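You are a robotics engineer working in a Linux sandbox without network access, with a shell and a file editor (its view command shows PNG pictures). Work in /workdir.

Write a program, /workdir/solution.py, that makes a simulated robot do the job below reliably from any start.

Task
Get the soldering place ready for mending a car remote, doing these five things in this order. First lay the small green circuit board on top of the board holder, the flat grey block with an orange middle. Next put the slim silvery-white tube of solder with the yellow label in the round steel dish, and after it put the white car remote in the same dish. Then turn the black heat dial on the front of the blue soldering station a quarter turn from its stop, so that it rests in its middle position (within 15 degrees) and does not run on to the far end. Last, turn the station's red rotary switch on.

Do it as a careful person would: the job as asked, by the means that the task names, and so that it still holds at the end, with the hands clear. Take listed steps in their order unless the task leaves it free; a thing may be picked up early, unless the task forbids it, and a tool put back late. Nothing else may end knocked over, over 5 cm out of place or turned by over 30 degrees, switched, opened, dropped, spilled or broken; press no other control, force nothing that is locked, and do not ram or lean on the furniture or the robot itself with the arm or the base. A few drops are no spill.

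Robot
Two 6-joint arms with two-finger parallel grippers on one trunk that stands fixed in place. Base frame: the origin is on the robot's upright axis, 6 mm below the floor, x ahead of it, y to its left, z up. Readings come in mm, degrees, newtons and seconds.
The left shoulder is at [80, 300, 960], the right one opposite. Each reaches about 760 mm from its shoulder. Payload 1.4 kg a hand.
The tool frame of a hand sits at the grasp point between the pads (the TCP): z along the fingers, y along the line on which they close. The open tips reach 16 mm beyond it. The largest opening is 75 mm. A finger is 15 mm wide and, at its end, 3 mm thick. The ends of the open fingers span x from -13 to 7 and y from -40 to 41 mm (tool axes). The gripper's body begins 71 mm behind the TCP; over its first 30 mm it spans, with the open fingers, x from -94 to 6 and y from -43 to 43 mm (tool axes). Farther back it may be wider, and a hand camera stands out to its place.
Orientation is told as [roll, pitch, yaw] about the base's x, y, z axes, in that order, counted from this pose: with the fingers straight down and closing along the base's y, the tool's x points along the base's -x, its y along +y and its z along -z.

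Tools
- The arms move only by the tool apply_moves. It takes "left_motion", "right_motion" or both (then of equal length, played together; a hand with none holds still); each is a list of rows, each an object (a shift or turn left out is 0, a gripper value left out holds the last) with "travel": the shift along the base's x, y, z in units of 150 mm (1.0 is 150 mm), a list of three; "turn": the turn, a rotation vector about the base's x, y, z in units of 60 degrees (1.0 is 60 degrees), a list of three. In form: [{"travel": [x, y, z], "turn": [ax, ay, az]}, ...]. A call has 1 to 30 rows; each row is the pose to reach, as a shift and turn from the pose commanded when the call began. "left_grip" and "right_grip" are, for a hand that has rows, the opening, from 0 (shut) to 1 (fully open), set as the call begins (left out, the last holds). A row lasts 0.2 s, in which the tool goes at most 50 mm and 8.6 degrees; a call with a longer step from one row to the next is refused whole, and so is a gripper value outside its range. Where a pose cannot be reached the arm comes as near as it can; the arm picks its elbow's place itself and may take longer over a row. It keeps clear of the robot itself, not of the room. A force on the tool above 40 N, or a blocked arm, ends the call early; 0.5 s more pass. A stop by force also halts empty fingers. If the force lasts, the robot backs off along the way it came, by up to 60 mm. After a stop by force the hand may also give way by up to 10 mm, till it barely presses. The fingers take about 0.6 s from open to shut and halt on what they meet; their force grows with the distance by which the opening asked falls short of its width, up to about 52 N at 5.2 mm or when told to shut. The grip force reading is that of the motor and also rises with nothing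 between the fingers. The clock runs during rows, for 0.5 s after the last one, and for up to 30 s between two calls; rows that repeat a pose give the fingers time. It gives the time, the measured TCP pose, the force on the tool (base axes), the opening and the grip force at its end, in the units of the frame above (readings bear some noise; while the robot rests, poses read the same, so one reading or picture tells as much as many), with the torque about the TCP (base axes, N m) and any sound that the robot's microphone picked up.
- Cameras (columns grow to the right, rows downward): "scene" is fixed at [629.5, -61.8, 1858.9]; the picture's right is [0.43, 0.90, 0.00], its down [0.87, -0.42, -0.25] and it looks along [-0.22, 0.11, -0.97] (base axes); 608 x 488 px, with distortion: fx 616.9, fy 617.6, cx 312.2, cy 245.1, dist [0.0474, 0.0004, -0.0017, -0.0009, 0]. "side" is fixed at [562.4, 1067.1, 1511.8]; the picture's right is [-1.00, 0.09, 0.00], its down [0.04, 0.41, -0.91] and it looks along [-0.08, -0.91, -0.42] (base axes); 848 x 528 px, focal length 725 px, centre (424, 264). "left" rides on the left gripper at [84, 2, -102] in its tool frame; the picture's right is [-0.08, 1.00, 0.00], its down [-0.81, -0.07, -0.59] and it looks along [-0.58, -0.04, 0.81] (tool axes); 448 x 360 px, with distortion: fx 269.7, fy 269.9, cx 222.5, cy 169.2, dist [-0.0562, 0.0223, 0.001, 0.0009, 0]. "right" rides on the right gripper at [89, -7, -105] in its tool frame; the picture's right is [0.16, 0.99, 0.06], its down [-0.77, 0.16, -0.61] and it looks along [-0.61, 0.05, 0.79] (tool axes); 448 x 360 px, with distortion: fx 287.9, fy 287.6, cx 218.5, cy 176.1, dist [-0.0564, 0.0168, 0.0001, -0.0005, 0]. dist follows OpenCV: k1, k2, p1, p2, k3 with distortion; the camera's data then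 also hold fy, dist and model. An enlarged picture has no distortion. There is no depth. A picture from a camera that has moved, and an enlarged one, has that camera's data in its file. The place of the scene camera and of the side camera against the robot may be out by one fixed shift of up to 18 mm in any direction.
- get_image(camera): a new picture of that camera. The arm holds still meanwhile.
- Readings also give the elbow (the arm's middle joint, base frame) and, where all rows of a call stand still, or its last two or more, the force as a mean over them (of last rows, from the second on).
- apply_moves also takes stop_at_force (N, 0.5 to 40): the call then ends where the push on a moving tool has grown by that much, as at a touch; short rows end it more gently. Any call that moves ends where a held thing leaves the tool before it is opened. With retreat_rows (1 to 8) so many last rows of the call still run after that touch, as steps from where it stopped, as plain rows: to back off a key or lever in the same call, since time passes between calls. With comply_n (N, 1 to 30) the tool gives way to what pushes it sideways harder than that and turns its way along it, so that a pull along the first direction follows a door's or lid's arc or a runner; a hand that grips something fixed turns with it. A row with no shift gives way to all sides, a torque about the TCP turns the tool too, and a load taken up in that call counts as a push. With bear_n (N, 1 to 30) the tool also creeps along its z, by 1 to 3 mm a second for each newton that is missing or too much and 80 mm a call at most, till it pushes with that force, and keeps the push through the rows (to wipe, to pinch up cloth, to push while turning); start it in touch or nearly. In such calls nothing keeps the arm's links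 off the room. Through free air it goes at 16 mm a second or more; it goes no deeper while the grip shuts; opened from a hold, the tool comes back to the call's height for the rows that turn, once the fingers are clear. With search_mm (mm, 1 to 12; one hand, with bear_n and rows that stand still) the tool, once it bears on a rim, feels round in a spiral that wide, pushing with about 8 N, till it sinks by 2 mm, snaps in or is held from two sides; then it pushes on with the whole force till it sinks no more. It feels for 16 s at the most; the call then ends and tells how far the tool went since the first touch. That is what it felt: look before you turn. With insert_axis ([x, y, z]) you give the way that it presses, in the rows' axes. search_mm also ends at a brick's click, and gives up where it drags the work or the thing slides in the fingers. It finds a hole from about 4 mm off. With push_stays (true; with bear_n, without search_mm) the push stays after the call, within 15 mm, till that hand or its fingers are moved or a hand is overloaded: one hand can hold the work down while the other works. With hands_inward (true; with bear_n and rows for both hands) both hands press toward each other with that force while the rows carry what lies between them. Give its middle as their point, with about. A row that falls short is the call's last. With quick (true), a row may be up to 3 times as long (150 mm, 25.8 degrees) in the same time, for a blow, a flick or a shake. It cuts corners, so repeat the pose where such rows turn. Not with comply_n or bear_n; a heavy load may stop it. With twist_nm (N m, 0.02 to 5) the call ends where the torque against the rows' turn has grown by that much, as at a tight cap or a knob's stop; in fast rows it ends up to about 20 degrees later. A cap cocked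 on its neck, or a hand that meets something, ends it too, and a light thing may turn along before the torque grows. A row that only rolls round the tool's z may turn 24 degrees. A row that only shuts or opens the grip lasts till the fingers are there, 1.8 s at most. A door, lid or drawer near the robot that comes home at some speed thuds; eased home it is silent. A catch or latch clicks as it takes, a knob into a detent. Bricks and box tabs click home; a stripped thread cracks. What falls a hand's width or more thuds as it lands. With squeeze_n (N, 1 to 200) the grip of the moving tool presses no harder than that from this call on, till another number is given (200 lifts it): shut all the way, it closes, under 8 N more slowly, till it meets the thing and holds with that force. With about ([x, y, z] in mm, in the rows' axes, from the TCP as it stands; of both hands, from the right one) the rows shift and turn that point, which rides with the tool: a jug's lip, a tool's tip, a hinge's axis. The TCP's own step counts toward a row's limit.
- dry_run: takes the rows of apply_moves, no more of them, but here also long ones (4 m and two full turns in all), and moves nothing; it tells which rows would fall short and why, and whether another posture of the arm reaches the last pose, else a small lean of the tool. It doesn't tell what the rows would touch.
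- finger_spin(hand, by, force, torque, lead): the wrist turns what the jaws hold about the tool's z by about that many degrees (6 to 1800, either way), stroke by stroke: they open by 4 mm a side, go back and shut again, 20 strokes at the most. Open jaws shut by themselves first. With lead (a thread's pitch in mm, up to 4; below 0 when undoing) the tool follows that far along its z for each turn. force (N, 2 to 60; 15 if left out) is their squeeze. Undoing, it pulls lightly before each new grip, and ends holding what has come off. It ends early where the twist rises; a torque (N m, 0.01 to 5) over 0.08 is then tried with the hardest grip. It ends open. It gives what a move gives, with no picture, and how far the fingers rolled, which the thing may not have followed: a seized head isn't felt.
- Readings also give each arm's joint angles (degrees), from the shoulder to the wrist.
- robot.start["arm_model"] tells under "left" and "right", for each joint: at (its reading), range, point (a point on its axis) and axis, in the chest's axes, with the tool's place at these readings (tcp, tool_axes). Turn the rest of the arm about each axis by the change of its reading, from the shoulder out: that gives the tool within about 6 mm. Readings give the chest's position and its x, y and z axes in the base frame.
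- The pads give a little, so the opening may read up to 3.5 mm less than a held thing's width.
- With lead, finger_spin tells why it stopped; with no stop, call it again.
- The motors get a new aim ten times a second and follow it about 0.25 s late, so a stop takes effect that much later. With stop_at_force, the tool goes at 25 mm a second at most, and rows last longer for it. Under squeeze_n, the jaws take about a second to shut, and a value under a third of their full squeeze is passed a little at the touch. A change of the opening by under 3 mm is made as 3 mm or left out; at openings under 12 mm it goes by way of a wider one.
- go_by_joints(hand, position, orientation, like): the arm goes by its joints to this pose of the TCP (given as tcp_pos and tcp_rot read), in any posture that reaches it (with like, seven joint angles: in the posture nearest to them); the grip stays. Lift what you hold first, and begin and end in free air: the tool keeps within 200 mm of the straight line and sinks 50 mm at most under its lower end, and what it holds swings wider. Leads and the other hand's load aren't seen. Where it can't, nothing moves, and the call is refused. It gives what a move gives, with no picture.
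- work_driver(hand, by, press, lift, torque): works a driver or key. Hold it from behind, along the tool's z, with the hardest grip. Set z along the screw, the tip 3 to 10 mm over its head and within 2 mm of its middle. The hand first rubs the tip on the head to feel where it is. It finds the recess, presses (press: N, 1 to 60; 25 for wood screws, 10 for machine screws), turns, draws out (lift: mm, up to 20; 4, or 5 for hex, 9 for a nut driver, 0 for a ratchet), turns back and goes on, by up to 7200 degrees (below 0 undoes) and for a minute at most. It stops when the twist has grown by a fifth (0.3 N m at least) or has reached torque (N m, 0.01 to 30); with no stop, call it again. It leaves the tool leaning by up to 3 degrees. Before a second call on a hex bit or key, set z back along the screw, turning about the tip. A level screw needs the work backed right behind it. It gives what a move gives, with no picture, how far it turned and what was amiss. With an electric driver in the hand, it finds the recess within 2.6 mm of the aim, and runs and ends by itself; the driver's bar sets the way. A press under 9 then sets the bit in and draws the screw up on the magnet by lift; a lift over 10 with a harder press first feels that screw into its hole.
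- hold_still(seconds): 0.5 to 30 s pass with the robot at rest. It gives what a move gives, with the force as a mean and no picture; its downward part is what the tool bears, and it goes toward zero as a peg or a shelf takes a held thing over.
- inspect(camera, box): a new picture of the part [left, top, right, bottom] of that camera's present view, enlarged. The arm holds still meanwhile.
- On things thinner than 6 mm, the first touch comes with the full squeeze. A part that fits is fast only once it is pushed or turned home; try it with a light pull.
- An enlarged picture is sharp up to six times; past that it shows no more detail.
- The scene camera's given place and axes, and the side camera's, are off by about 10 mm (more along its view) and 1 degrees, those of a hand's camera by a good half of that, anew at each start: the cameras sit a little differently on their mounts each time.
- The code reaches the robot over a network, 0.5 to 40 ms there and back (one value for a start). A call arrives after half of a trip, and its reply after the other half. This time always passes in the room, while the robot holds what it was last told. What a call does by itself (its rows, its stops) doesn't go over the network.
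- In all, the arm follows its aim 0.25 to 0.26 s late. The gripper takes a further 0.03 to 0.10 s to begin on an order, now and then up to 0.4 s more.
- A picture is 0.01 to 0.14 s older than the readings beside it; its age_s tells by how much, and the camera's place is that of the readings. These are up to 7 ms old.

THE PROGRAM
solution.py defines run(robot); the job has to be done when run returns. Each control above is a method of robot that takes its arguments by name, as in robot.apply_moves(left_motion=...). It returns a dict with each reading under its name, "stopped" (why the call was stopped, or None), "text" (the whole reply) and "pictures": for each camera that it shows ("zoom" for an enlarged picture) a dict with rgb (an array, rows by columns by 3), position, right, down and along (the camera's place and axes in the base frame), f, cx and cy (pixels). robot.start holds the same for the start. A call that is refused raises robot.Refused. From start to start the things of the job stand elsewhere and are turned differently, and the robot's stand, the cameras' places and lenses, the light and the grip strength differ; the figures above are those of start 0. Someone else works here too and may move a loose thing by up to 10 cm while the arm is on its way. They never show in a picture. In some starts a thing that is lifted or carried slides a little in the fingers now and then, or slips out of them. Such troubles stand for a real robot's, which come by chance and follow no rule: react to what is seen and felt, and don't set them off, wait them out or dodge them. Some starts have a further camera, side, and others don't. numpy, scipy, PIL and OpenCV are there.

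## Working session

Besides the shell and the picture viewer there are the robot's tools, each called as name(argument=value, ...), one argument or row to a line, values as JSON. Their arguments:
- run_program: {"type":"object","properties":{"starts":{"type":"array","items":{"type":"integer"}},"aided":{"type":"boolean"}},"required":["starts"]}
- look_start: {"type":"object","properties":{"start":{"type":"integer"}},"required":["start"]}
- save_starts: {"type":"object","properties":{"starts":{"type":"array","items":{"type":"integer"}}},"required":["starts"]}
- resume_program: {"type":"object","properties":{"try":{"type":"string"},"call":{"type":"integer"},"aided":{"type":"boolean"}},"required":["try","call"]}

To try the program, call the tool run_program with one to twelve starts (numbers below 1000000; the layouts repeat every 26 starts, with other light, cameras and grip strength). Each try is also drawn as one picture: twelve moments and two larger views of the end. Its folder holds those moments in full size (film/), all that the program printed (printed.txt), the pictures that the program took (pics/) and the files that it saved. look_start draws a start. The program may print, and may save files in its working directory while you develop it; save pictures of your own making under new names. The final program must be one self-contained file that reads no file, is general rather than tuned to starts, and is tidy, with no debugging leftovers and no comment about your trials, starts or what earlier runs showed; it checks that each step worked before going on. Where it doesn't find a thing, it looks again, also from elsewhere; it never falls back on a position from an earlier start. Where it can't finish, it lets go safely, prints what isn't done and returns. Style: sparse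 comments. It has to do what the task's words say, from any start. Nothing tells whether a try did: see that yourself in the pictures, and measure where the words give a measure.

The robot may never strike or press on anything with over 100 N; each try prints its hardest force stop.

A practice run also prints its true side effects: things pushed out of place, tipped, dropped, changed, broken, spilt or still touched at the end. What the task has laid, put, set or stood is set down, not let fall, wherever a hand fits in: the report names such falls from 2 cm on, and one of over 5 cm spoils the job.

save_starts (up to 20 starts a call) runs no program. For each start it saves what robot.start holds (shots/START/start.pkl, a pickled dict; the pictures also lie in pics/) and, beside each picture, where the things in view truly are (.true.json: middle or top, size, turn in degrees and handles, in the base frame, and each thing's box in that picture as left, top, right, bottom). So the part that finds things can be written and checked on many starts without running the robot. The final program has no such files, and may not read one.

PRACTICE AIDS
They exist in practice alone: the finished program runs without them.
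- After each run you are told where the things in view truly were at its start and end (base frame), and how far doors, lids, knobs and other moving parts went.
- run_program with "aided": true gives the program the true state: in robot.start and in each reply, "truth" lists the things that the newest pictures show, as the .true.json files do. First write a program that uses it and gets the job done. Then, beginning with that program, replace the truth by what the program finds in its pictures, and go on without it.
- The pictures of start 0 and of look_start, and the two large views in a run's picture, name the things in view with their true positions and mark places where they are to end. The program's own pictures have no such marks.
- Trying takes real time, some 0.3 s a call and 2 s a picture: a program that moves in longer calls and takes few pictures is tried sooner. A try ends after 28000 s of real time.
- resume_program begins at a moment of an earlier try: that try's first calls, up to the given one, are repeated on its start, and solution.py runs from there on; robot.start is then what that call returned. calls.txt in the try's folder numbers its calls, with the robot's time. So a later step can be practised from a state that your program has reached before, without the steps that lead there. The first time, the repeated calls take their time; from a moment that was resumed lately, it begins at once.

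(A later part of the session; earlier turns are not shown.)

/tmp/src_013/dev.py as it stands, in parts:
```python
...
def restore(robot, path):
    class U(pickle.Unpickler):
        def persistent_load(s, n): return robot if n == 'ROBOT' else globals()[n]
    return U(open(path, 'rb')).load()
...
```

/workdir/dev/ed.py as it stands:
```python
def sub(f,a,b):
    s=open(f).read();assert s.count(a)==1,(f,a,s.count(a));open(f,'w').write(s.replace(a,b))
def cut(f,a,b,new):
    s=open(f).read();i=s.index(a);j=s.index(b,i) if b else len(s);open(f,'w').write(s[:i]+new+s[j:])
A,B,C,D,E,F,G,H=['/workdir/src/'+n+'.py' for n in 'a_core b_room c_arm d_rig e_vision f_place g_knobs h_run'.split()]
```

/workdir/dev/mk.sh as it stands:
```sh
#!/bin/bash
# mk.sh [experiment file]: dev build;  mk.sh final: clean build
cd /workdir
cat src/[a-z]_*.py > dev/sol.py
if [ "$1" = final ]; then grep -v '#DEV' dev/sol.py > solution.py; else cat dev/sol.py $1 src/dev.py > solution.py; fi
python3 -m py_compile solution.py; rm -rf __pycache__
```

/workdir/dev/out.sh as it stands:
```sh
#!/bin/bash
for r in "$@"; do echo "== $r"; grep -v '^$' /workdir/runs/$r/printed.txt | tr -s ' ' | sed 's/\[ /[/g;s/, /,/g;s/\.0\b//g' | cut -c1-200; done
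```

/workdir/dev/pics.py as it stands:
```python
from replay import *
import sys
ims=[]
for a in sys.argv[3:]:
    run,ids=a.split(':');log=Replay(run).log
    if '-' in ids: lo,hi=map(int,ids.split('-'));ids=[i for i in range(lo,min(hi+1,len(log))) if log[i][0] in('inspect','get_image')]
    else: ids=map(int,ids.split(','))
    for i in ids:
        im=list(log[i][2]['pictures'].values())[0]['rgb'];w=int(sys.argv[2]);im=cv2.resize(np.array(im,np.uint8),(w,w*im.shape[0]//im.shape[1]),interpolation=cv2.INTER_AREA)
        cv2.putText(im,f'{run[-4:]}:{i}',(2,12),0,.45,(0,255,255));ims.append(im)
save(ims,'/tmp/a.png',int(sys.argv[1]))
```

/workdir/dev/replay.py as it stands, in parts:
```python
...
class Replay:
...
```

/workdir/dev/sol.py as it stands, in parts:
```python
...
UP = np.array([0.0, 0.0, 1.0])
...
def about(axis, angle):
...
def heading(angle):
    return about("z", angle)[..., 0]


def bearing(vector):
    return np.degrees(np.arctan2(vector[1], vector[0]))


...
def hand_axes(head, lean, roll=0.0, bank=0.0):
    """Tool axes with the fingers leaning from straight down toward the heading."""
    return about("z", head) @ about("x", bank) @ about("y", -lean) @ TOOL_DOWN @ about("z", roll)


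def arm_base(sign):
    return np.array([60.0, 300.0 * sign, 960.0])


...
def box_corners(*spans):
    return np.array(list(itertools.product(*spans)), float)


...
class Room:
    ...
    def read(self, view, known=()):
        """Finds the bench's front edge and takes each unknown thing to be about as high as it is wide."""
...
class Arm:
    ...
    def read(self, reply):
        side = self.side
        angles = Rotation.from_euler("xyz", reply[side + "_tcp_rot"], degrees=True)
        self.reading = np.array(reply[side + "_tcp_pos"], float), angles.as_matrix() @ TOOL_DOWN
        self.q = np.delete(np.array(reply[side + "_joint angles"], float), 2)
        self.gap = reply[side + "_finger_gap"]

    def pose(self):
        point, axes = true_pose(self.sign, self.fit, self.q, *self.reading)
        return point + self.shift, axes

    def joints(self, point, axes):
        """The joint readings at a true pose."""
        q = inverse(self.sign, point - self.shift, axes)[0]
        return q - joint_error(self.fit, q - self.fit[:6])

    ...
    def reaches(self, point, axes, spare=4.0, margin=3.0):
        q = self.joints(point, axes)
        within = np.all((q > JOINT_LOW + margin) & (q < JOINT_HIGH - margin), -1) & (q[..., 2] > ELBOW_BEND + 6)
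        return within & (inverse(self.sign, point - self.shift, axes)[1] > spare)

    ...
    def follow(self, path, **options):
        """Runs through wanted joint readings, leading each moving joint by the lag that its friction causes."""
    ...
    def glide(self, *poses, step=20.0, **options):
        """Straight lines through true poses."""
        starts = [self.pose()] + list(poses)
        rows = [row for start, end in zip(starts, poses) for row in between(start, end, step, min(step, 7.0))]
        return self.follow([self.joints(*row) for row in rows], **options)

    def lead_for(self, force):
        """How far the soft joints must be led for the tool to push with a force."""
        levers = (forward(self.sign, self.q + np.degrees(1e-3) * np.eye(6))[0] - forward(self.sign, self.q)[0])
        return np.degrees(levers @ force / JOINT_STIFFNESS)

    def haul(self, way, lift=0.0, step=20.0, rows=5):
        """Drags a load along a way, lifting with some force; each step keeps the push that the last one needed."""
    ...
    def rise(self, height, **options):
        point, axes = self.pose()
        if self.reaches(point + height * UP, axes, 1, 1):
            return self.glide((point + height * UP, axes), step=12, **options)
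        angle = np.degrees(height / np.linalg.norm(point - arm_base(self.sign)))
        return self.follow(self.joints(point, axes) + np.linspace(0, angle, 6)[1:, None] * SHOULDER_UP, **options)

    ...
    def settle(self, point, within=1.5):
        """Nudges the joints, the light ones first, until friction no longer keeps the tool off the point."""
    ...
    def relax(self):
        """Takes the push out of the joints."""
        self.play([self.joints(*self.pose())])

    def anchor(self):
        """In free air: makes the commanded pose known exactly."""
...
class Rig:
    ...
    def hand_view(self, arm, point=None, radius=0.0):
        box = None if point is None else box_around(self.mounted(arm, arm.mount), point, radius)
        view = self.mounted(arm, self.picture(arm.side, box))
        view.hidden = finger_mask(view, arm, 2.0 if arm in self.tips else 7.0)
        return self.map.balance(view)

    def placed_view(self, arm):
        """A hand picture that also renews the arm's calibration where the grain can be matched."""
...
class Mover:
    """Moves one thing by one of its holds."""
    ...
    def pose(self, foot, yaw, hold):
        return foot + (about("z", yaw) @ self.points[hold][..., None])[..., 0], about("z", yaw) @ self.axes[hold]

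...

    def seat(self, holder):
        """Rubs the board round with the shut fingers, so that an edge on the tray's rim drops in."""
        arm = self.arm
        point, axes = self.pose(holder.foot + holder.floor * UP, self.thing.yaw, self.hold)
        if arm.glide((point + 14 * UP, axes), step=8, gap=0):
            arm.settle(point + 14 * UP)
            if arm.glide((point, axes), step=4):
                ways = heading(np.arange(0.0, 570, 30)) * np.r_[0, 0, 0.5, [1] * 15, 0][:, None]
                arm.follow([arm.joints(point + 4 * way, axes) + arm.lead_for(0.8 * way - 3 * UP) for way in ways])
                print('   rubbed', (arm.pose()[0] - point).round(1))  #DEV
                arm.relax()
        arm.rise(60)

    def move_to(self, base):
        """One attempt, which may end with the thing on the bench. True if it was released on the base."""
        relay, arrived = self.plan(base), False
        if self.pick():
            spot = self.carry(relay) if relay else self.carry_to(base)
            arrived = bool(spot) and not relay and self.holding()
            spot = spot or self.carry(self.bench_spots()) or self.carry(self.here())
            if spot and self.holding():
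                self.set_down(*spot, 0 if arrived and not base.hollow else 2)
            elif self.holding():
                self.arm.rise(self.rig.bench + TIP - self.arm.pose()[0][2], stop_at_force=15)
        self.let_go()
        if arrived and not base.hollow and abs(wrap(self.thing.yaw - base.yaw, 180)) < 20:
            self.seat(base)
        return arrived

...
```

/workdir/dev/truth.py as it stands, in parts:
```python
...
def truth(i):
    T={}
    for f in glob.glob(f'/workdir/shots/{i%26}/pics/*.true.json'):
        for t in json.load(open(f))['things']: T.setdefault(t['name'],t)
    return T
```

View /tmp/a.png

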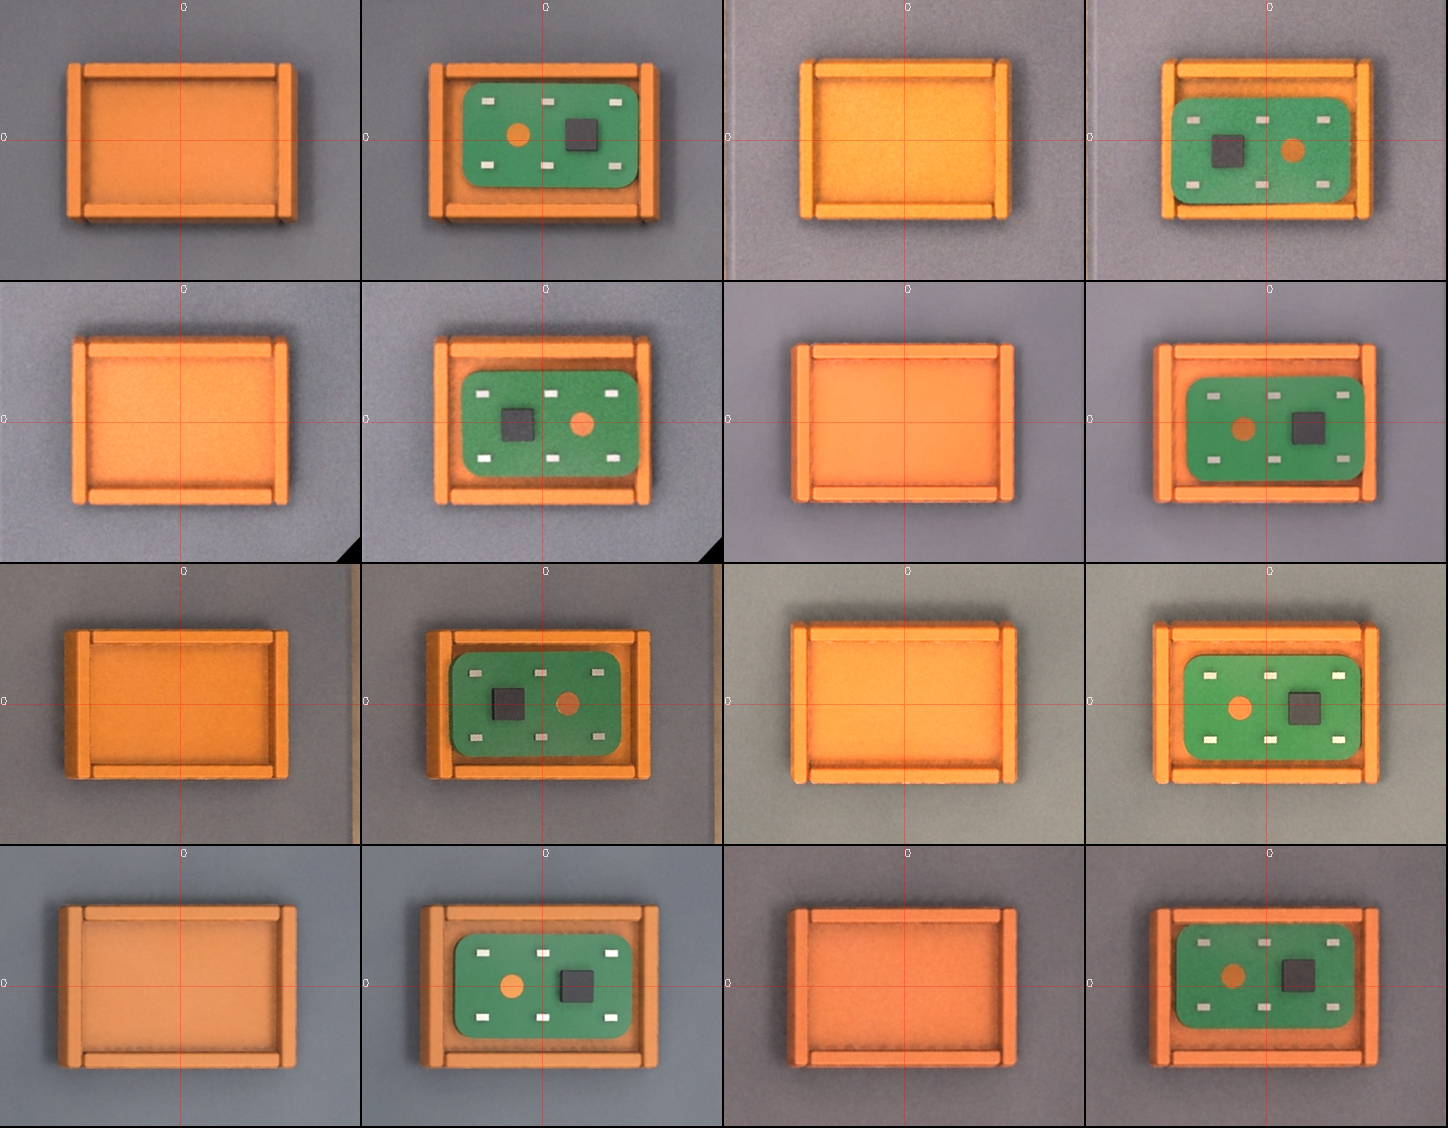

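```bash
cd /workdir/dev && cat calls.py; for r in 028_start199 028_start188 028_start183 028_start193 027_start201; do python3 - $r <<'EOF'
import sys
from replay import *
log=Replay(sys.argv[1]).log
print(sys.argv[1],[(i,len(kw.get('right_motion',[])),kw.get('right_grip') and round(kw.get('right_grip'),2)) for i,(n,kw,o) in enumerate(log) if 54<i<80 and 'right_motion' in kw])
EOF
done; ls e*.py; cat $(ls -t e[0-9]*.py | sed -n 2p)
```

```text
import pickle,sys,numpy as np
log=pickle.load(open(f'/workdir/runs/{sys.argv[1]}/log.pkl','rb'))
for k in range(int(sys.argv[2]),int(sys.argv[3])+1):
    n,kw,o=log[k]
    s='left' if 'left_motion' in kw or kw.get('hand')=='left' else 'right'
    if n in('inspect','get_image'): print(k,n,kw['camera']);continue
    m=kw.get(s+'_motion')
    print(k,n[:5],s[0],m and len(m),m and (150*np.array(m[-1]['travel'])).round(1),o[s+'_tcp_pos'],o[s+'_wrist_force'],np.delete(o[s+'_joint angles'],2).tolist(),o[s+'_finger_gap'])
028_start199 [(55, 7, 0.0), (56, 4, None), (57, 25, None), (59, 4, None), (60, 2, None), (61, 2, None), (62, 3, None), (63, 4, 0.45), (64, 5, None), (65, 5, 0.0), (66, 5, None), (67, 20, None), (68, 1, None), (69, 7, None), (70, 15, None), (71, 9, None), (79, 11, None)]
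028_start188 [(55, 14, 1.0), (57, 5, 0.56), (58, 4, None), (59, 7, 0.0), (60, 4, None), (61, 19, None), (63, 3, None), (64, 4, None), (65, 4, 0.45), (66, 5, None), (67, 5, 0.0), (68, 2, None), (69, 2, None), (70, 5, None), (71, 20, None), (72, 1, None), (73, 7, None), (74, 13, None), (75, 6, None)]
028_start183 [(55, 4, 1.0), (56, 3, None), (57, 6, None), (58, 9, None), (59, 12, None), (64, 11, None), (65, 12, 1.0), (67, 2, None), (69, 5, 0.56), (70, 2, None), (71, 4, None), (72, 7, 0.0), (73, 4, None), (74, 13, None), (76, 3, None), (77, 4, None), (78, 4, 0.45), (79, 5, None)]
028_start193 [(55, 4, None), (56, 7, 0.0), (57, 4, None), (58, 18, None), (60, 4, None), (61, 2, None), (62, 2, None), (63, 4, None), (64, 4, 0.45), (65, 4, None), (66, 5, 0.0), (67, 2, None), (68, 2, None), (69, 5, None), (70, 20, None), (71, 1, None), (72, 7, None), (73, 12, None), (74, 8, None)]
027_start201 [(55, 5, 0.56), (56, 4, None), (57, 7, 0.0), (58, 4, None), (59, 13, None), (61, 3, None), (62, 2, None), (63, 2, None), (64, 2, None), (65, 4, 0.45), (66, 5, None), (67, 5, 0.0), (68, 2, None), (69, 2, None), (70, 5, None), (71, 20, None), (72, 1, None), (73, 7, None), (74, 15, None), (75, 10, None)]
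e0.py
e1.py
e10.py
e11.py
e2.py
e3.py
e4.py
e5.py
e6.py
e7.py
e8.py
e9.py
ed.py
def experiment(robot):
    import glob
    T=lambda:[(t['centre'],t['yaw'],t['tilt']) for n,t in robot.truth.items() if n in('remote circuit board','board holder')]
    ck='/workdir/runs/021_start151/'
    P=restore(robot,ck+'ckpt_1.pkl');pl=P.place
    for a in P.rig.arms: a.read(robot.start)
    robot.get_image(camera='scene');print(ck,T())
    m=Mover(pl,pl.board);c=m.costs(m.spots_on(pl.holder),6);side,k,m.hold=np.unravel_index(c.argmin(),c.shape);arm=P.rig.arms[side]
    point,axes=m.pose(pl.holder.foot+21*UP,pl.holder.yaw+180*k,m.hold)
    arm.travel(pl.room,point+28*UP,axes,gap=0);P.rig.placed_view(arm)
    arm.glide((point+8*UP,axes),step=10);arm.settle(point+8*UP,axes,1.5,2);arm.glide((point-2*UP,axes),step=4)
    print('touch',arm.pose()[0]-point,axes[:,2])
    arm.play([arm.joints(point,axes)+arm.lead_for(-4*UP)]*2);print('press',arm.pose()[0]-point)
    robot.get_image(camera='right');print(T())
    for a0 in range(0,450,90):
        arm.play([arm.joints(point+4*heading(a),axes)+arm.lead_for(-4*UP+2*heading(a+45)) for a in range(a0,a0+90,30)])
        robot.get_image(camera='right');print(a0,arm.pose()[0]-point,T())
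    arm.relax();arm.rise(60);pl.park();P.rig.scene_view(pl.holder.foot,78);print(T())
```

```bash
cd /workdir && cat > dev/e12.py <<'EOF'
def experiment(robot):
    import glob
    me=np.array(robot.start['right_tcp_pos'])
    for r,c in (('028_start199',64),('028_start188',66),('028_start183',79),('028_start193',65),('027_start201',66)):
        if np.linalg.norm(pickle.load(open(f'/workdir/runs/{r}/log.pkl','rb'))[c][2]['right_tcp_pos']-me)<5: break
    P=restore(robot,f'/workdir/runs/{r}/ckpt_1.pkl');pl=P.place;arm=P.rig.arms[1]
    for a in P.rig.arms: a.read(robot.start)
    arm.anchor();P.rig.placed_view(arm);R=about('z',pl.holder.yaw)
    def T():
        b,h=robot.truth['remote circuit board'],robot.truth['board holder']
        return (np.subtract(b['centre'],h['centre'])@R).round(1),b['tilt'],h['centre']
    print(r,T())
    m=Mover(pl,pl.board);ax=arm.pose()[1]
    cand=[(np.linalg.norm(m.pose(pl.holder.foot,pl.holder.yaw+y,k)[1]-ax),y,k) for y in(0,180) for k in range(len(m.axes))];_,y,k=min(cand)
    point,axes=m.pose(pl.holder.foot+19*UP,pl.holder.yaw+y,k);print('axes in holder',(R.T@axes).round(2).T)
    arm.glide((point+14*UP,axes),step=8,gap=0);arm.settle(point+14*UP);arm.glide((point,axes),step=4)
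    print('touch',((arm.pose()[0]-point)@R).round(1),T())
    P.rig.hand_view(arm,pl.holder.foot+20*UP,40)
    ways = heading(np.arange(0.0, 570, 30)) * np.r_[0, 0, 0.5, [1] * 15, 0][:, None]
    for i in range(0,len(ways),2):
        arm.follow([arm.joints(point + 4 * way, axes) + arm.lead_for(0.8 * way - 3 * UP) for way in ways[i:i+2]])
        P.rig.hand_view(arm,pl.holder.foot+20*UP,40)
        print((4*ways[i:i+2][-1]@R).round(1),((arm.pose()[0]-point)@R).round(1),T(),robot.log[-2][2]['right_wrist_force'])
    arm.relax();arm.rise(60);P.rig.hand_view(arm);print(T())
EOF
dev/mk.sh dev/e12.py
```

```text
(no output)
```

resume_program(
  try="028_start199",
  call=64,
  aided=true,
)

```text
start 199: the program ran to its end; ended at 132 s after 28 calls; force stops 0; side effects: none; picture: runs/029_start199/film.png
truly, at the start (base frame, mm): remote circuit board middle [421.0, -50.0, 907.0], turned -102.0 degrees; board holder middle [397.0, -261.0, 916.0], turned 107.0 degrees; solder dispenser middle [506.0, -96.0, 913.0], turned -132.0 degrees; steel parts dish middle [621.0, 201.0, 929.0], turned -142.0 degrees; car remote middle [423.0, 98.0, 912.0], turned -89.0 degrees; soldering heat dial middle [732.0, 126.0, 935.0], turned to 0.0 degrees (shut 0.0, open 180.0); soldering station switch middle [726.0, 68.0, 935.0], turned to 0.0 degrees (shut 0.0, open 90.0); grimy lock cylinder middle [461.0, 440.0, 921.0], turned 26.0 degrees; drill press guard middle [501.0, -689.0, 1010.0], turned to 0.0 degrees (shut 0.0, open 110.0); grimy lock cylinder middle [624.0, 407.0, 921.0], turned 54.0 degrees; soldering iron lead middle [620.0, 125.0, 912.0]; drill press chuck middle [557.0, -689.0, 1128.0], turned to 0.0 degrees (shut 0.0, open 360.0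); service bench drivers drawer middle [590.0, 466.0, 794.0], slid to 0.0 (shut 0.0, open 320.0); service bench pliers drawer middle [514.0, -275.0, 794.0], slid to 0.0 (shut 0.0, open 320.0); drill press switch middle [497.0, -683.0, 1275.0], turned to 0.0 degrees (shut 0.0, open 90.0); drill press feed middle [551.0, -749.0, 1165.0], slid to -0.0 (shut 0.0, open 85.0)
truly, at the end (base frame, mm): remote circuit board middle [396.0, -263.0, 927.0], turned 107.0 degrees; board holder middle [397.0, -261.0, 916.0], turned 107.0 degrees; solder dispenser middle [506.0, -96.0, 913.0], turned -132.0 degrees; steel parts dish middle [621.0, 201.0, 929.0], turned -142.0 degrees; car remote middle [423.0, 98.0, 912.0], turned -89.0 degrees; soldering heat dial middle [732.0, 126.0, 935.0], turned to 0.0 degrees (shut 0.0, open 180.0); soldering station switch middle [726.0, 68.0, 935.0], turned to 0.0 degrees (shut 0.0, open 90.0); service bench pliers drawer middle [514.0, -275.0, 794.0], slid to 0.0 (shut 0.0, open 320.0); grimy lock cylinder middle [461.0, 440.0, 921.0], turned 26.0 degrees; soldering iron middle [653.0, -151.0, 954.0], turned -96.0 degrees; iron rest middle [654.0, -136.0, 934.0], turned -96.0 degrees; drill press guard middle [501.0, -689.0, 1010.0], turned to 0.0 degrees (shut 0.0, open 110.0); grimy lock cylinder middle [624.0, 407.0, 921.0], turned 54.0 degrees
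truly, parts that move: soldering heat dial turns from 0 (shut) to 180 (open) degrees: 0 at the start, 0 to 0 on the way, 0 at the end; soldering station switch turns from 0 (shut) to 90 (open) degrees: 0 at the start, 0 to 0 on the way, 0 at the end; drill press guard turns from 0 (shut) to 110 (open) degrees: 0 at the start, 0 to 0 on the way, 0 at the end; drill press chuck turns from 0 (shut) to 360 (open) degrees: 0 at the start, 0 to 0 on the way, 0 at the end; service bench drivers drawer slides from 0 (shut) to 320 (open) mm: 0 at the start, 0 to 0 on the way, 0 at the end; service bench pliers drawer slides from 0 (shut) to 320 (open) mm: 0 at the start, 0 to 0 on the way, 0 at the end; drill press switch turns from 0 (shut) to 90 (open) degrees: 0 at the start, 0 to 0 on the way, 0 at the end; drill press feed slides from 0 (shut) to 85 (open) mm: -0 at the start, -0 to -0 on the way, -0 at the end
```

```bash
cd /workdir/dev && ./out.sh 029_start199; python3 pics.py 4 340 029_start199:3-40
```

```text
== 029_start199
028_start199 (array([1.6,-1.5,11. ]),4,[397,-261,916])
axes in holder [[-0.98 -0. -0.21]
 [-0. 1. 0. ]
 [0.21 0. -0.98]]
touch [0.1 0.7 2.6] (array([1.6,-1.5,11. ]),4,[397,-261,916])
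[0. 0. 0.] [-0.7 1. 2.1] (array([1.6,-1.5,11. ]),4,[397,-261,916]) [-1.5,-0.7,4.9]
[-3.8 1.2 0. ] [-2.5 1.1 2.8] (array([1.6,-1.5,11. ]),4,[397,-261,916]) [3.6,-2.5,4.3]
[-2.9 -2.7 0. ] [-1.3 -0.1 2.6] (array([1.6,-1.5,11. ]),4,[397,-261,916]) [4.4,1.5,4.2]
[0.9 -3.9 0. ] [0.2 -0.2 2.2] (array([1.6,-1.5,11. ]),4,[397,-261,916]) [-1.7,0.6,2.8]
[3.8 -1.2 0. ] [1. 0.3 2.2] (array([1.6,-1.5,11. ]),4,[397,-261,916]) [-4.7,0.3,3.6]
[2.9 2.7 0. ] [-0.1 1.5 2.1] (array([1.6,-1.5,11. ]),4,[397,-261,916]) [-6,-1.1,2.9]
[-0.9 3.9 0. ] [-1.7 1.6 2.3] (array([1.6,-1.5,11. ]),4,[397,-261,916]) [-4.5,-2.4,5.9]
[-3.8 1.2 0. ] [-2.5 1.4 2.7] (array([1.6,-1.5,11. ]),4,[397,-261,916]) [4.1,-1,4.3]
[-2.9 -2.7 0. ] [-1.8 -1.1 2.7] (array([1.6,-1.5,11. ]),4,[397,-261,916]) [7.6,0.9,4.7]
[0. 0. 0.] [-0.6 -0.9 2.4] (array([1.6,-1.5,11. ]),4,[397,-261,916]) [-4.4,-0.2,3.1]
(array([1.6,-1.5,11. ]),4,[397,-261,916])
cpu 1
```

View /tmp/a.png

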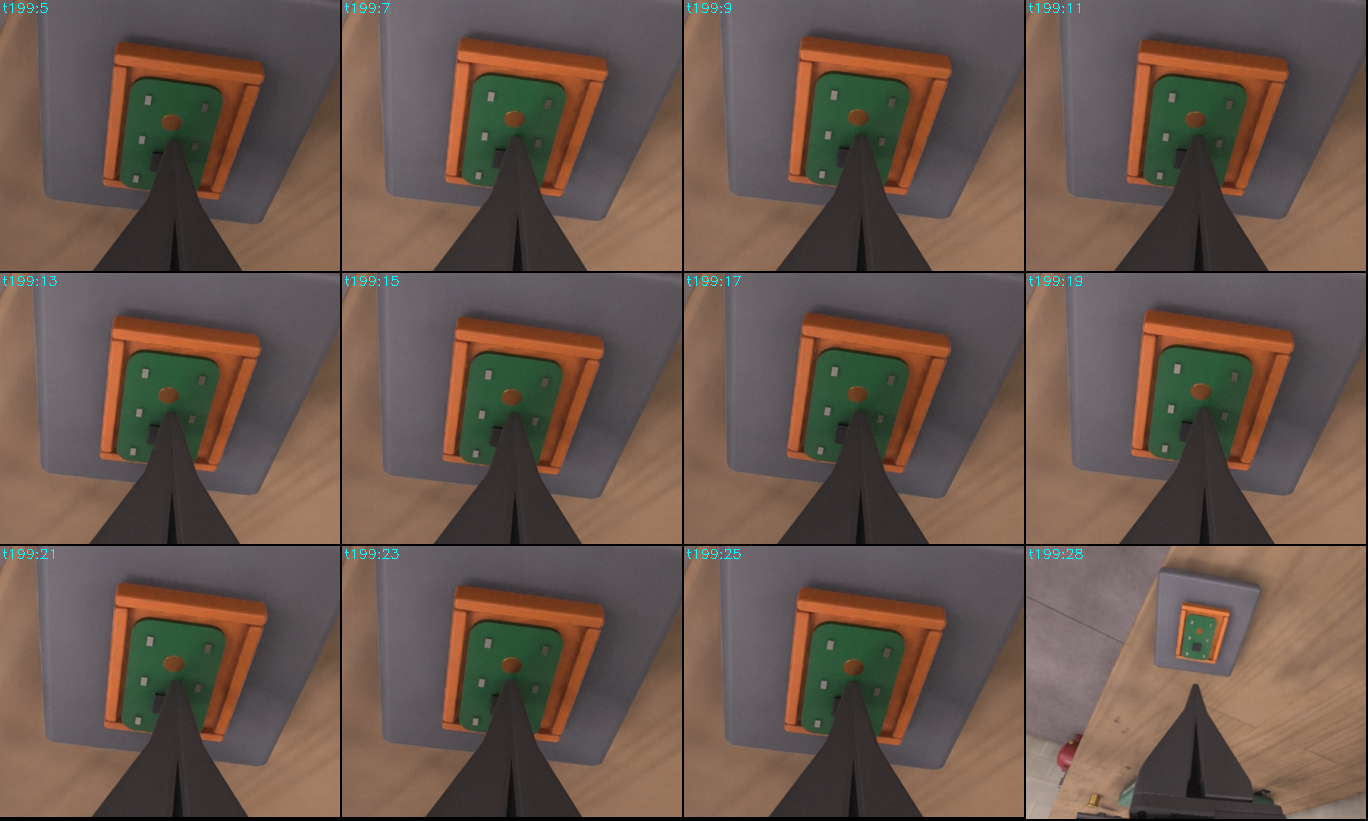

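```bash
cd /workdir && python3 - <<'EOF'
exec(open('dev/ed.py').read())
cut('dev/e12.py',"    ways = heading","    arm.relax()","""    middle=arm.pose()[0]
    for k,a in enumerate((0,180,90,270)):
        way=7*heading(pl.holder.yaw+a)
        arm.haul(middle+way-arm.pose()[0],-1.5*(k==0))
        P.rig.hand_view(arm,pl.holder.foot+20*UP,40)
        print((way@R).round(1),((arm.pose()[0]-point)@R).round(1),T(),robot.log[-2][2]['right_wrist_force'])
""")
EOF
dev/mk.sh dev/e12.py
```

```text
(no output)
```

resume_program(
  try="028_start199",
  call=64,
  aided=true,
)

```text
start 199: the program ran to its end; ended at 141 s after 26 calls; force stops 0; side effects: none; picture: runs/030_start199/film.png
truly, at the start (base frame, mm): remote circuit board middle [421.0, -50.0, 907.0], turned -102.0 degrees; board holder middle [397.0, -261.0, 916.0], turned 107.0 degrees; solder dispenser middle [506.0, -96.0, 913.0], turned -132.0 degrees; steel parts dish middle [621.0, 201.0, 929.0], turned -142.0 degrees; car remote middle [423.0, 98.0, 912.0], turned -89.0 degrees; soldering heat dial middle [732.0, 126.0, 935.0], turned to 0.0 degrees (shut 0.0, open 180.0); soldering station switch middle [726.0, 68.0, 935.0], turned to 0.0 degrees (shut 0.0, open 90.0); grimy lock cylinder middle [461.0, 440.0, 921.0], turned 26.0 degrees; drill press guard middle [501.0, -689.0, 1010.0], turned to 0.0 degrees (shut 0.0, open 110.0); grimy lock cylinder middle [624.0, 407.0, 921.0], turned 54.0 degrees; soldering iron lead middle [620.0, 125.0, 912.0]; drill press chuck middle [557.0, -689.0, 1128.0], turned to 0.0 degrees (shut 0.0, open 360.0); service bench drivers drawer middle [590.0, 466.0, 794.0], slid to 0.0 (shut 0.0, open 320.0); service bench pliers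 drawer middle [514.0, -275.0, 794.0], slid to 0.0 (shut 0.0, open 320.0); drill press switch middle [497.0, -683.0, 1275.0], turned to 0.0 degrees (shut 0.0, open 90.0); drill press feed middle [551.0, -749.0, 1165.0], slid to -0.0 (shut 0.0, open 85.0)
truly, at the end (base frame, mm): remote circuit board middle [395.0, -263.0, 926.0], turned 107.0 degrees; board holder middle [397.0, -261.0, 916.0], turned 107.0 degrees; solder dispenser middle [506.0, -96.0, 913.0], turned -132.0 degrees; steel parts dish middle [621.0, 201.0, 929.0], turned -142.0 degrees; car remote middle [423.0, 98.0, 912.0], turned -89.0 degrees; soldering heat dial middle [732.0, 126.0, 935.0], turned to 0.0 degrees (shut 0.0, open 180.0); soldering station switch middle [726.0, 68.0, 935.0], turned to 0.0 degrees (shut 0.0, open 90.0); service bench pliers drawer middle [514.0, -275.0, 794.0], slid to 0.0 (shut 0.0, open 320.0); grimy lock cylinder middle [461.0, 440.0, 921.0], turned 26.0 degrees; soldering iron middle [653.0, -151.0, 954.0], turned -96.0 degrees; iron rest middle [654.0, -136.0, 934.0], turned -96.0 degrees; drill press guard middle [501.0, -689.0, 1010.0], turned to 0.0 degrees (shut 0.0, open 110.0); grimy lock cylinder middle [624.0, 407.0, 921.0], turned 54.0 degrees
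truly, parts that move: soldering heat dial turns from 0 (shut) to 180 (open) degrees: 0 at the start, 0 to 0 on the way, 0 at the end; soldering station switch turns from 0 (shut) to 90 (open) degrees: 0 at the start, 0 to 0 on the way, 0 at the end; drill press guard turns from 0 (shut) to 110 (open) degrees: 0 at the start, 0 to 0 on the way, 0 at the end; drill press chuck turns from 0 (shut) to 360 (open) degrees: 0 at the start, 0 to 0 on the way, 0 at the end; service bench drivers drawer slides from 0 (shut) to 320 (open) mm: 0 at the start, 0 to 0 on the way, 0 at the end; service bench pliers drawer slides from 0 (shut) to 320 (open) mm: 0 at the start, 0 to 0 on the way, 0 at the end; drill press switch turns from 0 (shut) to 90 (open) degrees: 0 at the start, 0 to 0 on the way, 0 at the end; drill press feed slides from 0 (shut) to 85 (open) mm: -0 at the start, -0 to -0 on the way, -0 at the end
```

```bash
cd /workdir/dev && ./out.sh 030_start199; python3 pics.py 3 300 030_start199:3-40
```

```text
== 030_start199
028_start199 (array([1.6,-1.5,11. ]),4,[397,-261,916])
axes in holder [[-0.98 -0. -0.21]
 [-0. 1. 0. ]
 [0.21 0. -0.98]]
touch [0.1 0.8 2.7] (array([1.6,-1.5,11. ]),4,[397,-261,916])
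 haul [-0. -1. -0.] [0. -6. -10.] 0
 haul [0. -2. -0.] [2. -11. -10.] 0
 haul [0. -2. -0.] [4. -15. -9.] 0
 haul [1. -4. -0.] [5. -18. -8.] 0
[7. 0. 0.] [4.6 0.4 2.3] (array([2.6,-1.8,11. ]),4,[397,-261,916]) [-0.2,2.7,4.7]
 haul [0. 1. 0.] [2. -8. -8.] 0
 haul [-0. 3. 1.] [-1. 0. -9.] 0
 haul [-0. 4. 1.] [-3. 7. -10.] 0
 haul [-2. 13. -1.] [-4. 5. -8.] 0
[-7. -0. 0.] [-8.2 2.1 1.4] (array([0.7,-1.2,10. ]),0,[397,-261,916]) [-0.4,-0.9,5]
 haul [1. -1. -0.] [3. 0. -7.] 0
 haul [4. -3. -0.] [7. -3. -5.] 0
 haul [9. -6. -0.] [6. -4. -3.] 0
[-0. 7. 0.] [-0.2 8.7 1.1] (array([1.2,0.7,10. ]),0,[397,-261,916]) [-2,0,0]
 haul [-3. -3. 0.] [-5. -5. -1.] 0
 haul [-12. -6. 0.] [-7. -3. -0.] 0
[-0. -7. 0.] [2.5 -4.9 1.4] (array([1.3,-2.5,10. ]),0,[397,-261,916]) [6.2,0,2.6]
(array([1.3,-2.5,10. ]),0,[397,-261,916])
cpu 1
```

```bash
cd /workdir && python3 - <<'EOF'
exec(open('dev/ed.py').read())
cut(F,"    def seat(self, holder):","    def move_to(",'''    def seat(self, holder):
        """Drags the board to and fro with the shut fingers, so that an edge on the tray's rim drops in."""
        arm = self.arm
        point, axes = self.pose(holder.foot + holder.floor * UP, self.thing.yaw, self.hold)
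        if arm.glide((point + 14 * UP, axes), step=8, gap=0):
            arm.settle(point + 14 * UP)
            arm.glide((point, axes), step=4)
            middle = arm.pose()[0]
            for angle, press in ((0, 1.5), (180, 0), (90, 0.3), (270, 0)):
                if not arm.adrift:
                    arm.haul((middle + 7 * heading(holder.yaw + angle) - arm.pose()[0]) * [1, 1, 0], -press)
                print('   rubbed', ((arm.pose()[0] - point) @ about("z", holder.yaw)).round())  #DEV
            arm.relax()
        arm.rise(60)

''')
cut('dev/e12.py',"    arm.glide((point+14",None,"""    m.arm,m.hold=arm,k;pl.board.yaw=pl.holder.yaw+y;m.seat(pl.holder);P.rig.hand_view(arm);print(T())
""")
EOF
dev/mk.sh dev/e12.py
```

```text
(no output)
```

resume_program(
  try="028_start188",
  call=66,
  aided=true,
)

```text
start 188: the simulator could not run this start; take another
```

resume_program(
  try="027_start201",
  call=66,
  aided=true,
)

```text
start 201: the program ran to its end; ended at 139 s after 19 calls; force stops 0; side effects: none; picture: runs/032_start201/film.png
truly, at the start (base frame, mm): remote circuit board middle [597.0, -178.0, 910.0], turned -4.0 degrees; board holder middle [596.0, -281.0, 919.0], turned 121.0 degrees; solder dispenser middle [589.0, -45.0, 916.0], turned -32.0 degrees; steel parts dish middle [568.0, 152.0, 931.0], turned 65.0 degrees; car remote middle [498.0, -41.0, 915.0], turned -41.0 degrees; soldering heat dial middle [801.0, 82.0, 938.0], turned to 0.0 degrees (shut 0.0, open 180.0); soldering station switch middle [804.0, 25.0, 938.0], turned to 0.0 degrees (shut 0.0, open 90.0); grimy lock cylinder middle [509.0, 398.0, 924.0], turned 7.0 degrees; service bench pliers drawer middle [649.0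, -347.0, 797.0], slid to 0.0 (shut 0.0, open 320.0); grimy lock cylinder middle [611.0, 365.0, 924.0], turned 79.0 degrees; service bench drivers drawer middle [608.0, 397.0, 797.0], slid to 0.0 (shut 0.0, open 320.0); iron rest middle [766.0, -188.0, 937.0], turned -87.0 degrees; soldering iron middle [767.0, -203.0, 957.0], turned -87.0 degrees
truly, at the end (base frame, mm): remote circuit board middle [595.0, -279.0, 930.0], turned -58.0 degrees; board holder middle [596.0, -281.0, 919.0], turned 121.0 degrees; solder dispenser middle [589.0, -45.0, 916.0], turned -32.0 degrees; steel parts dish middle [568.0, 152.0, 931.0], turned 65.0 degrees; car remote middle [498.0, -41.0, 915.0], turned -41.0 degrees; soldering heat dial middle [801.0, 82.0, 938.0], turned to 0.0 degrees (shut 0.0, open 180.0); soldering station switch middle [804.0, 25.0, 938.0], turned to 0.0 degrees (shut 0.0, open 90.0); soldering iron middle [767.0, -203.0, 957.0], turned -87.0 degrees; iron rest middle [766.0, -188.0, 937.0], turned -87.0 degrees; service bench pliers drawer middle [649.0, -347.0, 797.0], slid to 0.0 (shut 0.0, open 320.0); grimy lock cylinder middle [509.0, 398.0, 924.0], turned 7.0 degrees; soldering iron lead middle [687.0, 58.0, 915.0]; grimy lock cylinder middle [611.0, 365.0, 924.0], turned 79.0 degrees; soldering station middle [872.0, 58.0, 963.0], turned -87.0 degrees
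truly, parts that move: soldering heat dial turns from 0 (shut) to 180 (open) degrees: 0 at the start, 0 to 0 on the way, 0 at the end; soldering station switch turns from 0 (shut) to 90 (open) degrees: 0 at the start, 0 to 0 on the way, 0 at the end; service bench pliers drawer slides from 0 (shut) to 320 (open) mm: 0 at the start, 0 to 0 on the way, 0 at the end; service bench drivers drawer slides from 0 (shut) to 320 (open) mm: 0 at the start, 0 to 0 on the way, 0 at the end
```

```bash
cd /workdir/dev && ./out.sh 031_start188 032_start201
```

```text
== 031_start188
== 032_start201
027_start201 (array([-2.2,0.2,11. ]),4,[596,-281,919])
axes in holder [[-0.67 -0. -0.74]
 [0. 1. 0. ]
 [0.74 0. -0.67]]
 settle [1.2 -0.2 4.1]
 haul [0. -2. -1.] [-1. -0. -8.] 0
 haul [2. -5. -1.] [0. -1. -7.] 0
 rubbed [7. 2. 3.]
 haul [-1. 9. 0.] [-5. 2. -7.] 0
 haul [-4. 9. 1.] [-7. 4. -8.] 0
 rubbed [-3. 3. 4.]
 haul [1. 1. -0.] [-1. 3. -9.] 0
 haul [8. 1. -1.] [-1. 1. -9.] 0
 rubbed [-0. 10. 3.]
 haul [-7. -8. 0.] [-6. 1. -9.] 0
 haul [-12. -9. 0.] [-7. 1. -9.] 0
 rubbed [2. -4. 4.]
(array([-2.2,0.2,11. ]),4,[596,-281,919])
cpu 1grep: /workdir/runs/031_start188/printed.txt: No such file or directory
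```

```bash
cd /workdir && cp dev/e12.py dev/e13.py && python3 - <<'EOF'
exec(open('dev/ed.py').read())
cut('dev/e13.py',"    m=Mover(pl",None,"""    import io,contextlib
    h=pl.holder;head=bearing(h.foot-arm_base(-1))
    for lean,roll in ((0,0),(18,0),(26,0),(34,0),(42,0),(-15,0),(-28,0),(15,90),(30,90),(42,90),(25,45),(40,45),(30,112),(42,112)):
        axes=hand_axes(head,lean,roll)
        corners=box_corners([-7,6],[-3,3],[16])@axes.T;low=corners[corners[:,2]<corners[:,2].min()+0.3].mean(0)
        point=h.foot+19*UP-low
        if not arm.reaches(point,axes,1,1): print(lean,roll,'unreachable');continue
        out=[]
        with contextlib.redirect_stdout(io.StringIO()):
            arm.glide((point+30*UP,axes),gap=0);P.rig.placed_view(arm)
            arm.glide((point+14*UP,axes),step=8);arm.settle(point+14*UP);arm.glide((point,axes),step=4);middle=arm.pose()[0]
            for angle,press in ((90,1.5),(270,0),(90,0)):
                arm.haul((middle+7*heading(h.yaw+angle)-arm.pose()[0])*[1,1,0],-press)
                lead=(arm.command[0]-arm.reading[0])@R
                robot.get_image(camera='right')
                out.append(f"f{((arm.pose()[0]-point)@R)[1]:.0f} z{(arm.pose()[0]-point)[2]:.1f} lead{lead[1]:.0f},{lead[2]:.0f} b{T()[0][1]}")
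            arm.relax();arm.rise(30)
        print(lean,roll,' | '.join(out),T()[1:])
""")
EOF
dev/mk.sh dev/e13.py
```

```text
(no output)
```

resume_program(
  try="028_start199",
  call=64,
  aided=true,
)

```text
start 199: the program ran to its end; ended at 377 s after 238 calls; force stops 0; side effects: none; picture: runs/033_start199/film.png
truly, at the start (base frame, mm): remote circuit board middle [421.0, -50.0, 907.0], turned -102.0 degrees; board holder middle [397.0, -261.0, 916.0], turned 107.0 degrees; solder dispenser middle [506.0, -96.0, 913.0], turned -132.0 degrees; steel parts dish middle [621.0, 201.0, 929.0], turned -142.0 degrees; car remote middle [423.0, 98.0, 912.0], turned -89.0 degrees; soldering heat dial middle [732.0, 126.0, 935.0], turned to 0.0 degrees (shut 0.0, open 180.0); soldering station switch middle [726.0, 68.0, 935.0], turned to 0.0 degrees (shut 0.0, open 90.0); grimy lock cylinder middle [461.0, 440.0, 921.0], turned 26.0 degrees; drill press guard middle [501.0, -689.0, 1010.0], turned to 0.0 degrees (shut 0.0, open 110.0); grimy lock cylinder middle [624.0, 407.0, 921.0], turned 54.0 degrees; soldering iron lead middle [620.0, 125.0, 912.0]; drill press chuck middle [557.0, -689.0, 1128.0], turned to 0.0 degrees (shut 0.0, open 360.0); service bench drivers drawer middle [590.0, 466.0, 794.0], slid to 0.0 (shut 0.0, open 320.0); service bench pliers drawer middle [514.0, -275.0, 794.0], slid to 0.0 (shut 0.0, open 320.0); drill press switch middle [497.0, -683.0, 1275.0], turned to 0.0 degrees (shut 0.0, open 90.0); drill press feed middle [551.0, -749.0, 1165.0], slid to -0.0 (shut 0.0, open 85.0)
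truly, at the end (base frame, mm): remote circuit board middle [448.0, -247.0, 926.0], turned 106.0 degrees; board holder middle [445.0, -247.0, 916.0], turned 106.0 degrees; solder dispenser middle [506.0, -96.0, 913.0], turned -132.0 degrees; steel parts dish middle [621.0, 201.0, 929.0], turned -142.0 degrees; car remote middle [423.0, 98.0, 912.0], turned -89.0 degrees; soldering heat dial middle [732.0, 126.0, 935.0], turned to 0.0 degrees (shut 0.0, open 180.0); soldering station switch middle [726.0, 68.0, 935.0], turned to 0.0 degrees (shut 0.0, open 90.0); service bench pliers drawer middle [514.0, -275.0, 794.0], slid to 0.0 (shut 0.0, open 320.0); iron rest middle [654.0, -136.0, 934.0], turned -96.0 degrees; grimy lock cylinder middle [461.0, 440.0, 921.0], turned 26.0 degrees; soldering iron middle [653.0, -151.0, 954.0], turned -96.0 degrees; soldering iron lead middle [620.0, 125.0, 912.0]; grimy lock cylinder middle [624.0, 407.0, 921.0], turned 54.0 degrees; drill press guard middle [501.0, -689.0, 1010.0], turned to 0.0 degrees (shut 0.0, open 110.0)
truly, parts that move: soldering heat dial turns from 0 (shut) to 180 (open) degrees: 0 at the start, 0 to 0 on the way, 0 at the end; soldering station switch turns from 0 (shut) to 90 (open) degrees: 0 at the start, 0 to 0 on the way, 0 at the end; drill press guard turns from 0 (shut) to 110 (open) degrees: 0 at the start, 0 to 0 on the way, 0 at the end; drill press chuck turns from 0 (shut) to 360 (open) degrees: 0 at the start, 0 to 0 on the way, 0 at the end; service bench drivers drawer slides from 0 (shut) to 320 (open) mm: 0 at the start, 0 to 0 on the way, 0 at the end; service bench pliers drawer slides from 0 (shut) to 320 (open) mm: 0 at the start, 0 to 0 on the way, 0 at the end; drill press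 switch turns from 0 (shut) to 90 (open) degrees: 0 at the start, 0 to 0 on the way, 0 at the end; drill press feed slides from 0 (shut) to 85 (open) mm: -0 at the start, -0 to -0 on the way, -0 at the end
```

```bash
cd /workdir/dev && ./out.sh 033_start199
```

```text
== 033_start199
028_start199 (array([1.6,-1.5,11. ]),4,[397,-261,916])
0 0 f3 z2.6 lead23,-11 b-1.5 | f-0 z2.7 lead-7,-10 b-1.5 | f3 z2.4 lead14,-10 b-1.5 (4,[397,-261,916])
18 0 f5 z2.2 lead16,-11 b2.6 | f-2 z2.2 lead-25,-8 b2.6 | f3 z2.6 lead15,-11 b2.3 (4,[398,-260,916])
26 0 f9 z2.3 lead5,-12 b2.3 | f-5 z2.3 lead-23,-9 b1.3 | f9 z2.3 lead4,-11 b2.3 (4,[399,-260,916])
34 0 f7 z3 lead-1,-13 b2.3 | f-6 z3 lead-19,-11 b0.4 | f11 z3.1 lead-1,-12 b3.3 (4,[399,-260,916])
42 0 f6 z3 lead-6,-14 b3.3 | f-3 z3 lead-18,-14 b2.3 | f10 z3.1 lead-5,-14 b2.3 (4,[400,-260,916])
-15 0 unreachable
-28 0 unreachable
15 90 f8 z2.2 lead8,-12 b2.3 | f-14 z1.7 lead-15,-9 b-0.6 | f8 z1 lead11,-9 b2.6 (4,[418,-254,916])
30 90 f5 z0 lead-1,-11 b2.6 | f-7 z-4.9 lead-6,-1 b2.6 | f5 z-4.8 lead4,-2 b2.6 (4,[424,-252,916])
42 90 f5 z-5.1 lead1,-1 b2.6 | f-7 z-5.1 lead-4,-2 b2.6 | f6 z-5.1 lead2,-2 b2.6 (4,[427,-251,916])
25 45 f5 z-4.1 lead13,4 b2.6 | f-9 z-4.2 lead2,1 b2.6 | f5 z-2.4 lead4,-1 b2.6 (4,[428,-251,916])
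40 45 f5 z-4.5 lead1,-3 b1.6 | f-7 z-4.5 lead-6,-3 b1.6 | f4 z-4.6 lead1,-3 b1.6 (4,[430,-250,916])
30 112 f6 z-4.2 lead0,-3 b1.6 | f-7 z-5 lead-5,-1 b2.6 | f7 z-4.9 lead2,-1 b1.9 (0,[433,-250,916])
42 112 f6 z-5 lead-1,-5 b2.6 | f-8 z-8.1 lead-4,-2 b2.6 | f8 z-5.7 lead0,-5 b2.9 (0,[445,-247,916])
cpu 7
```

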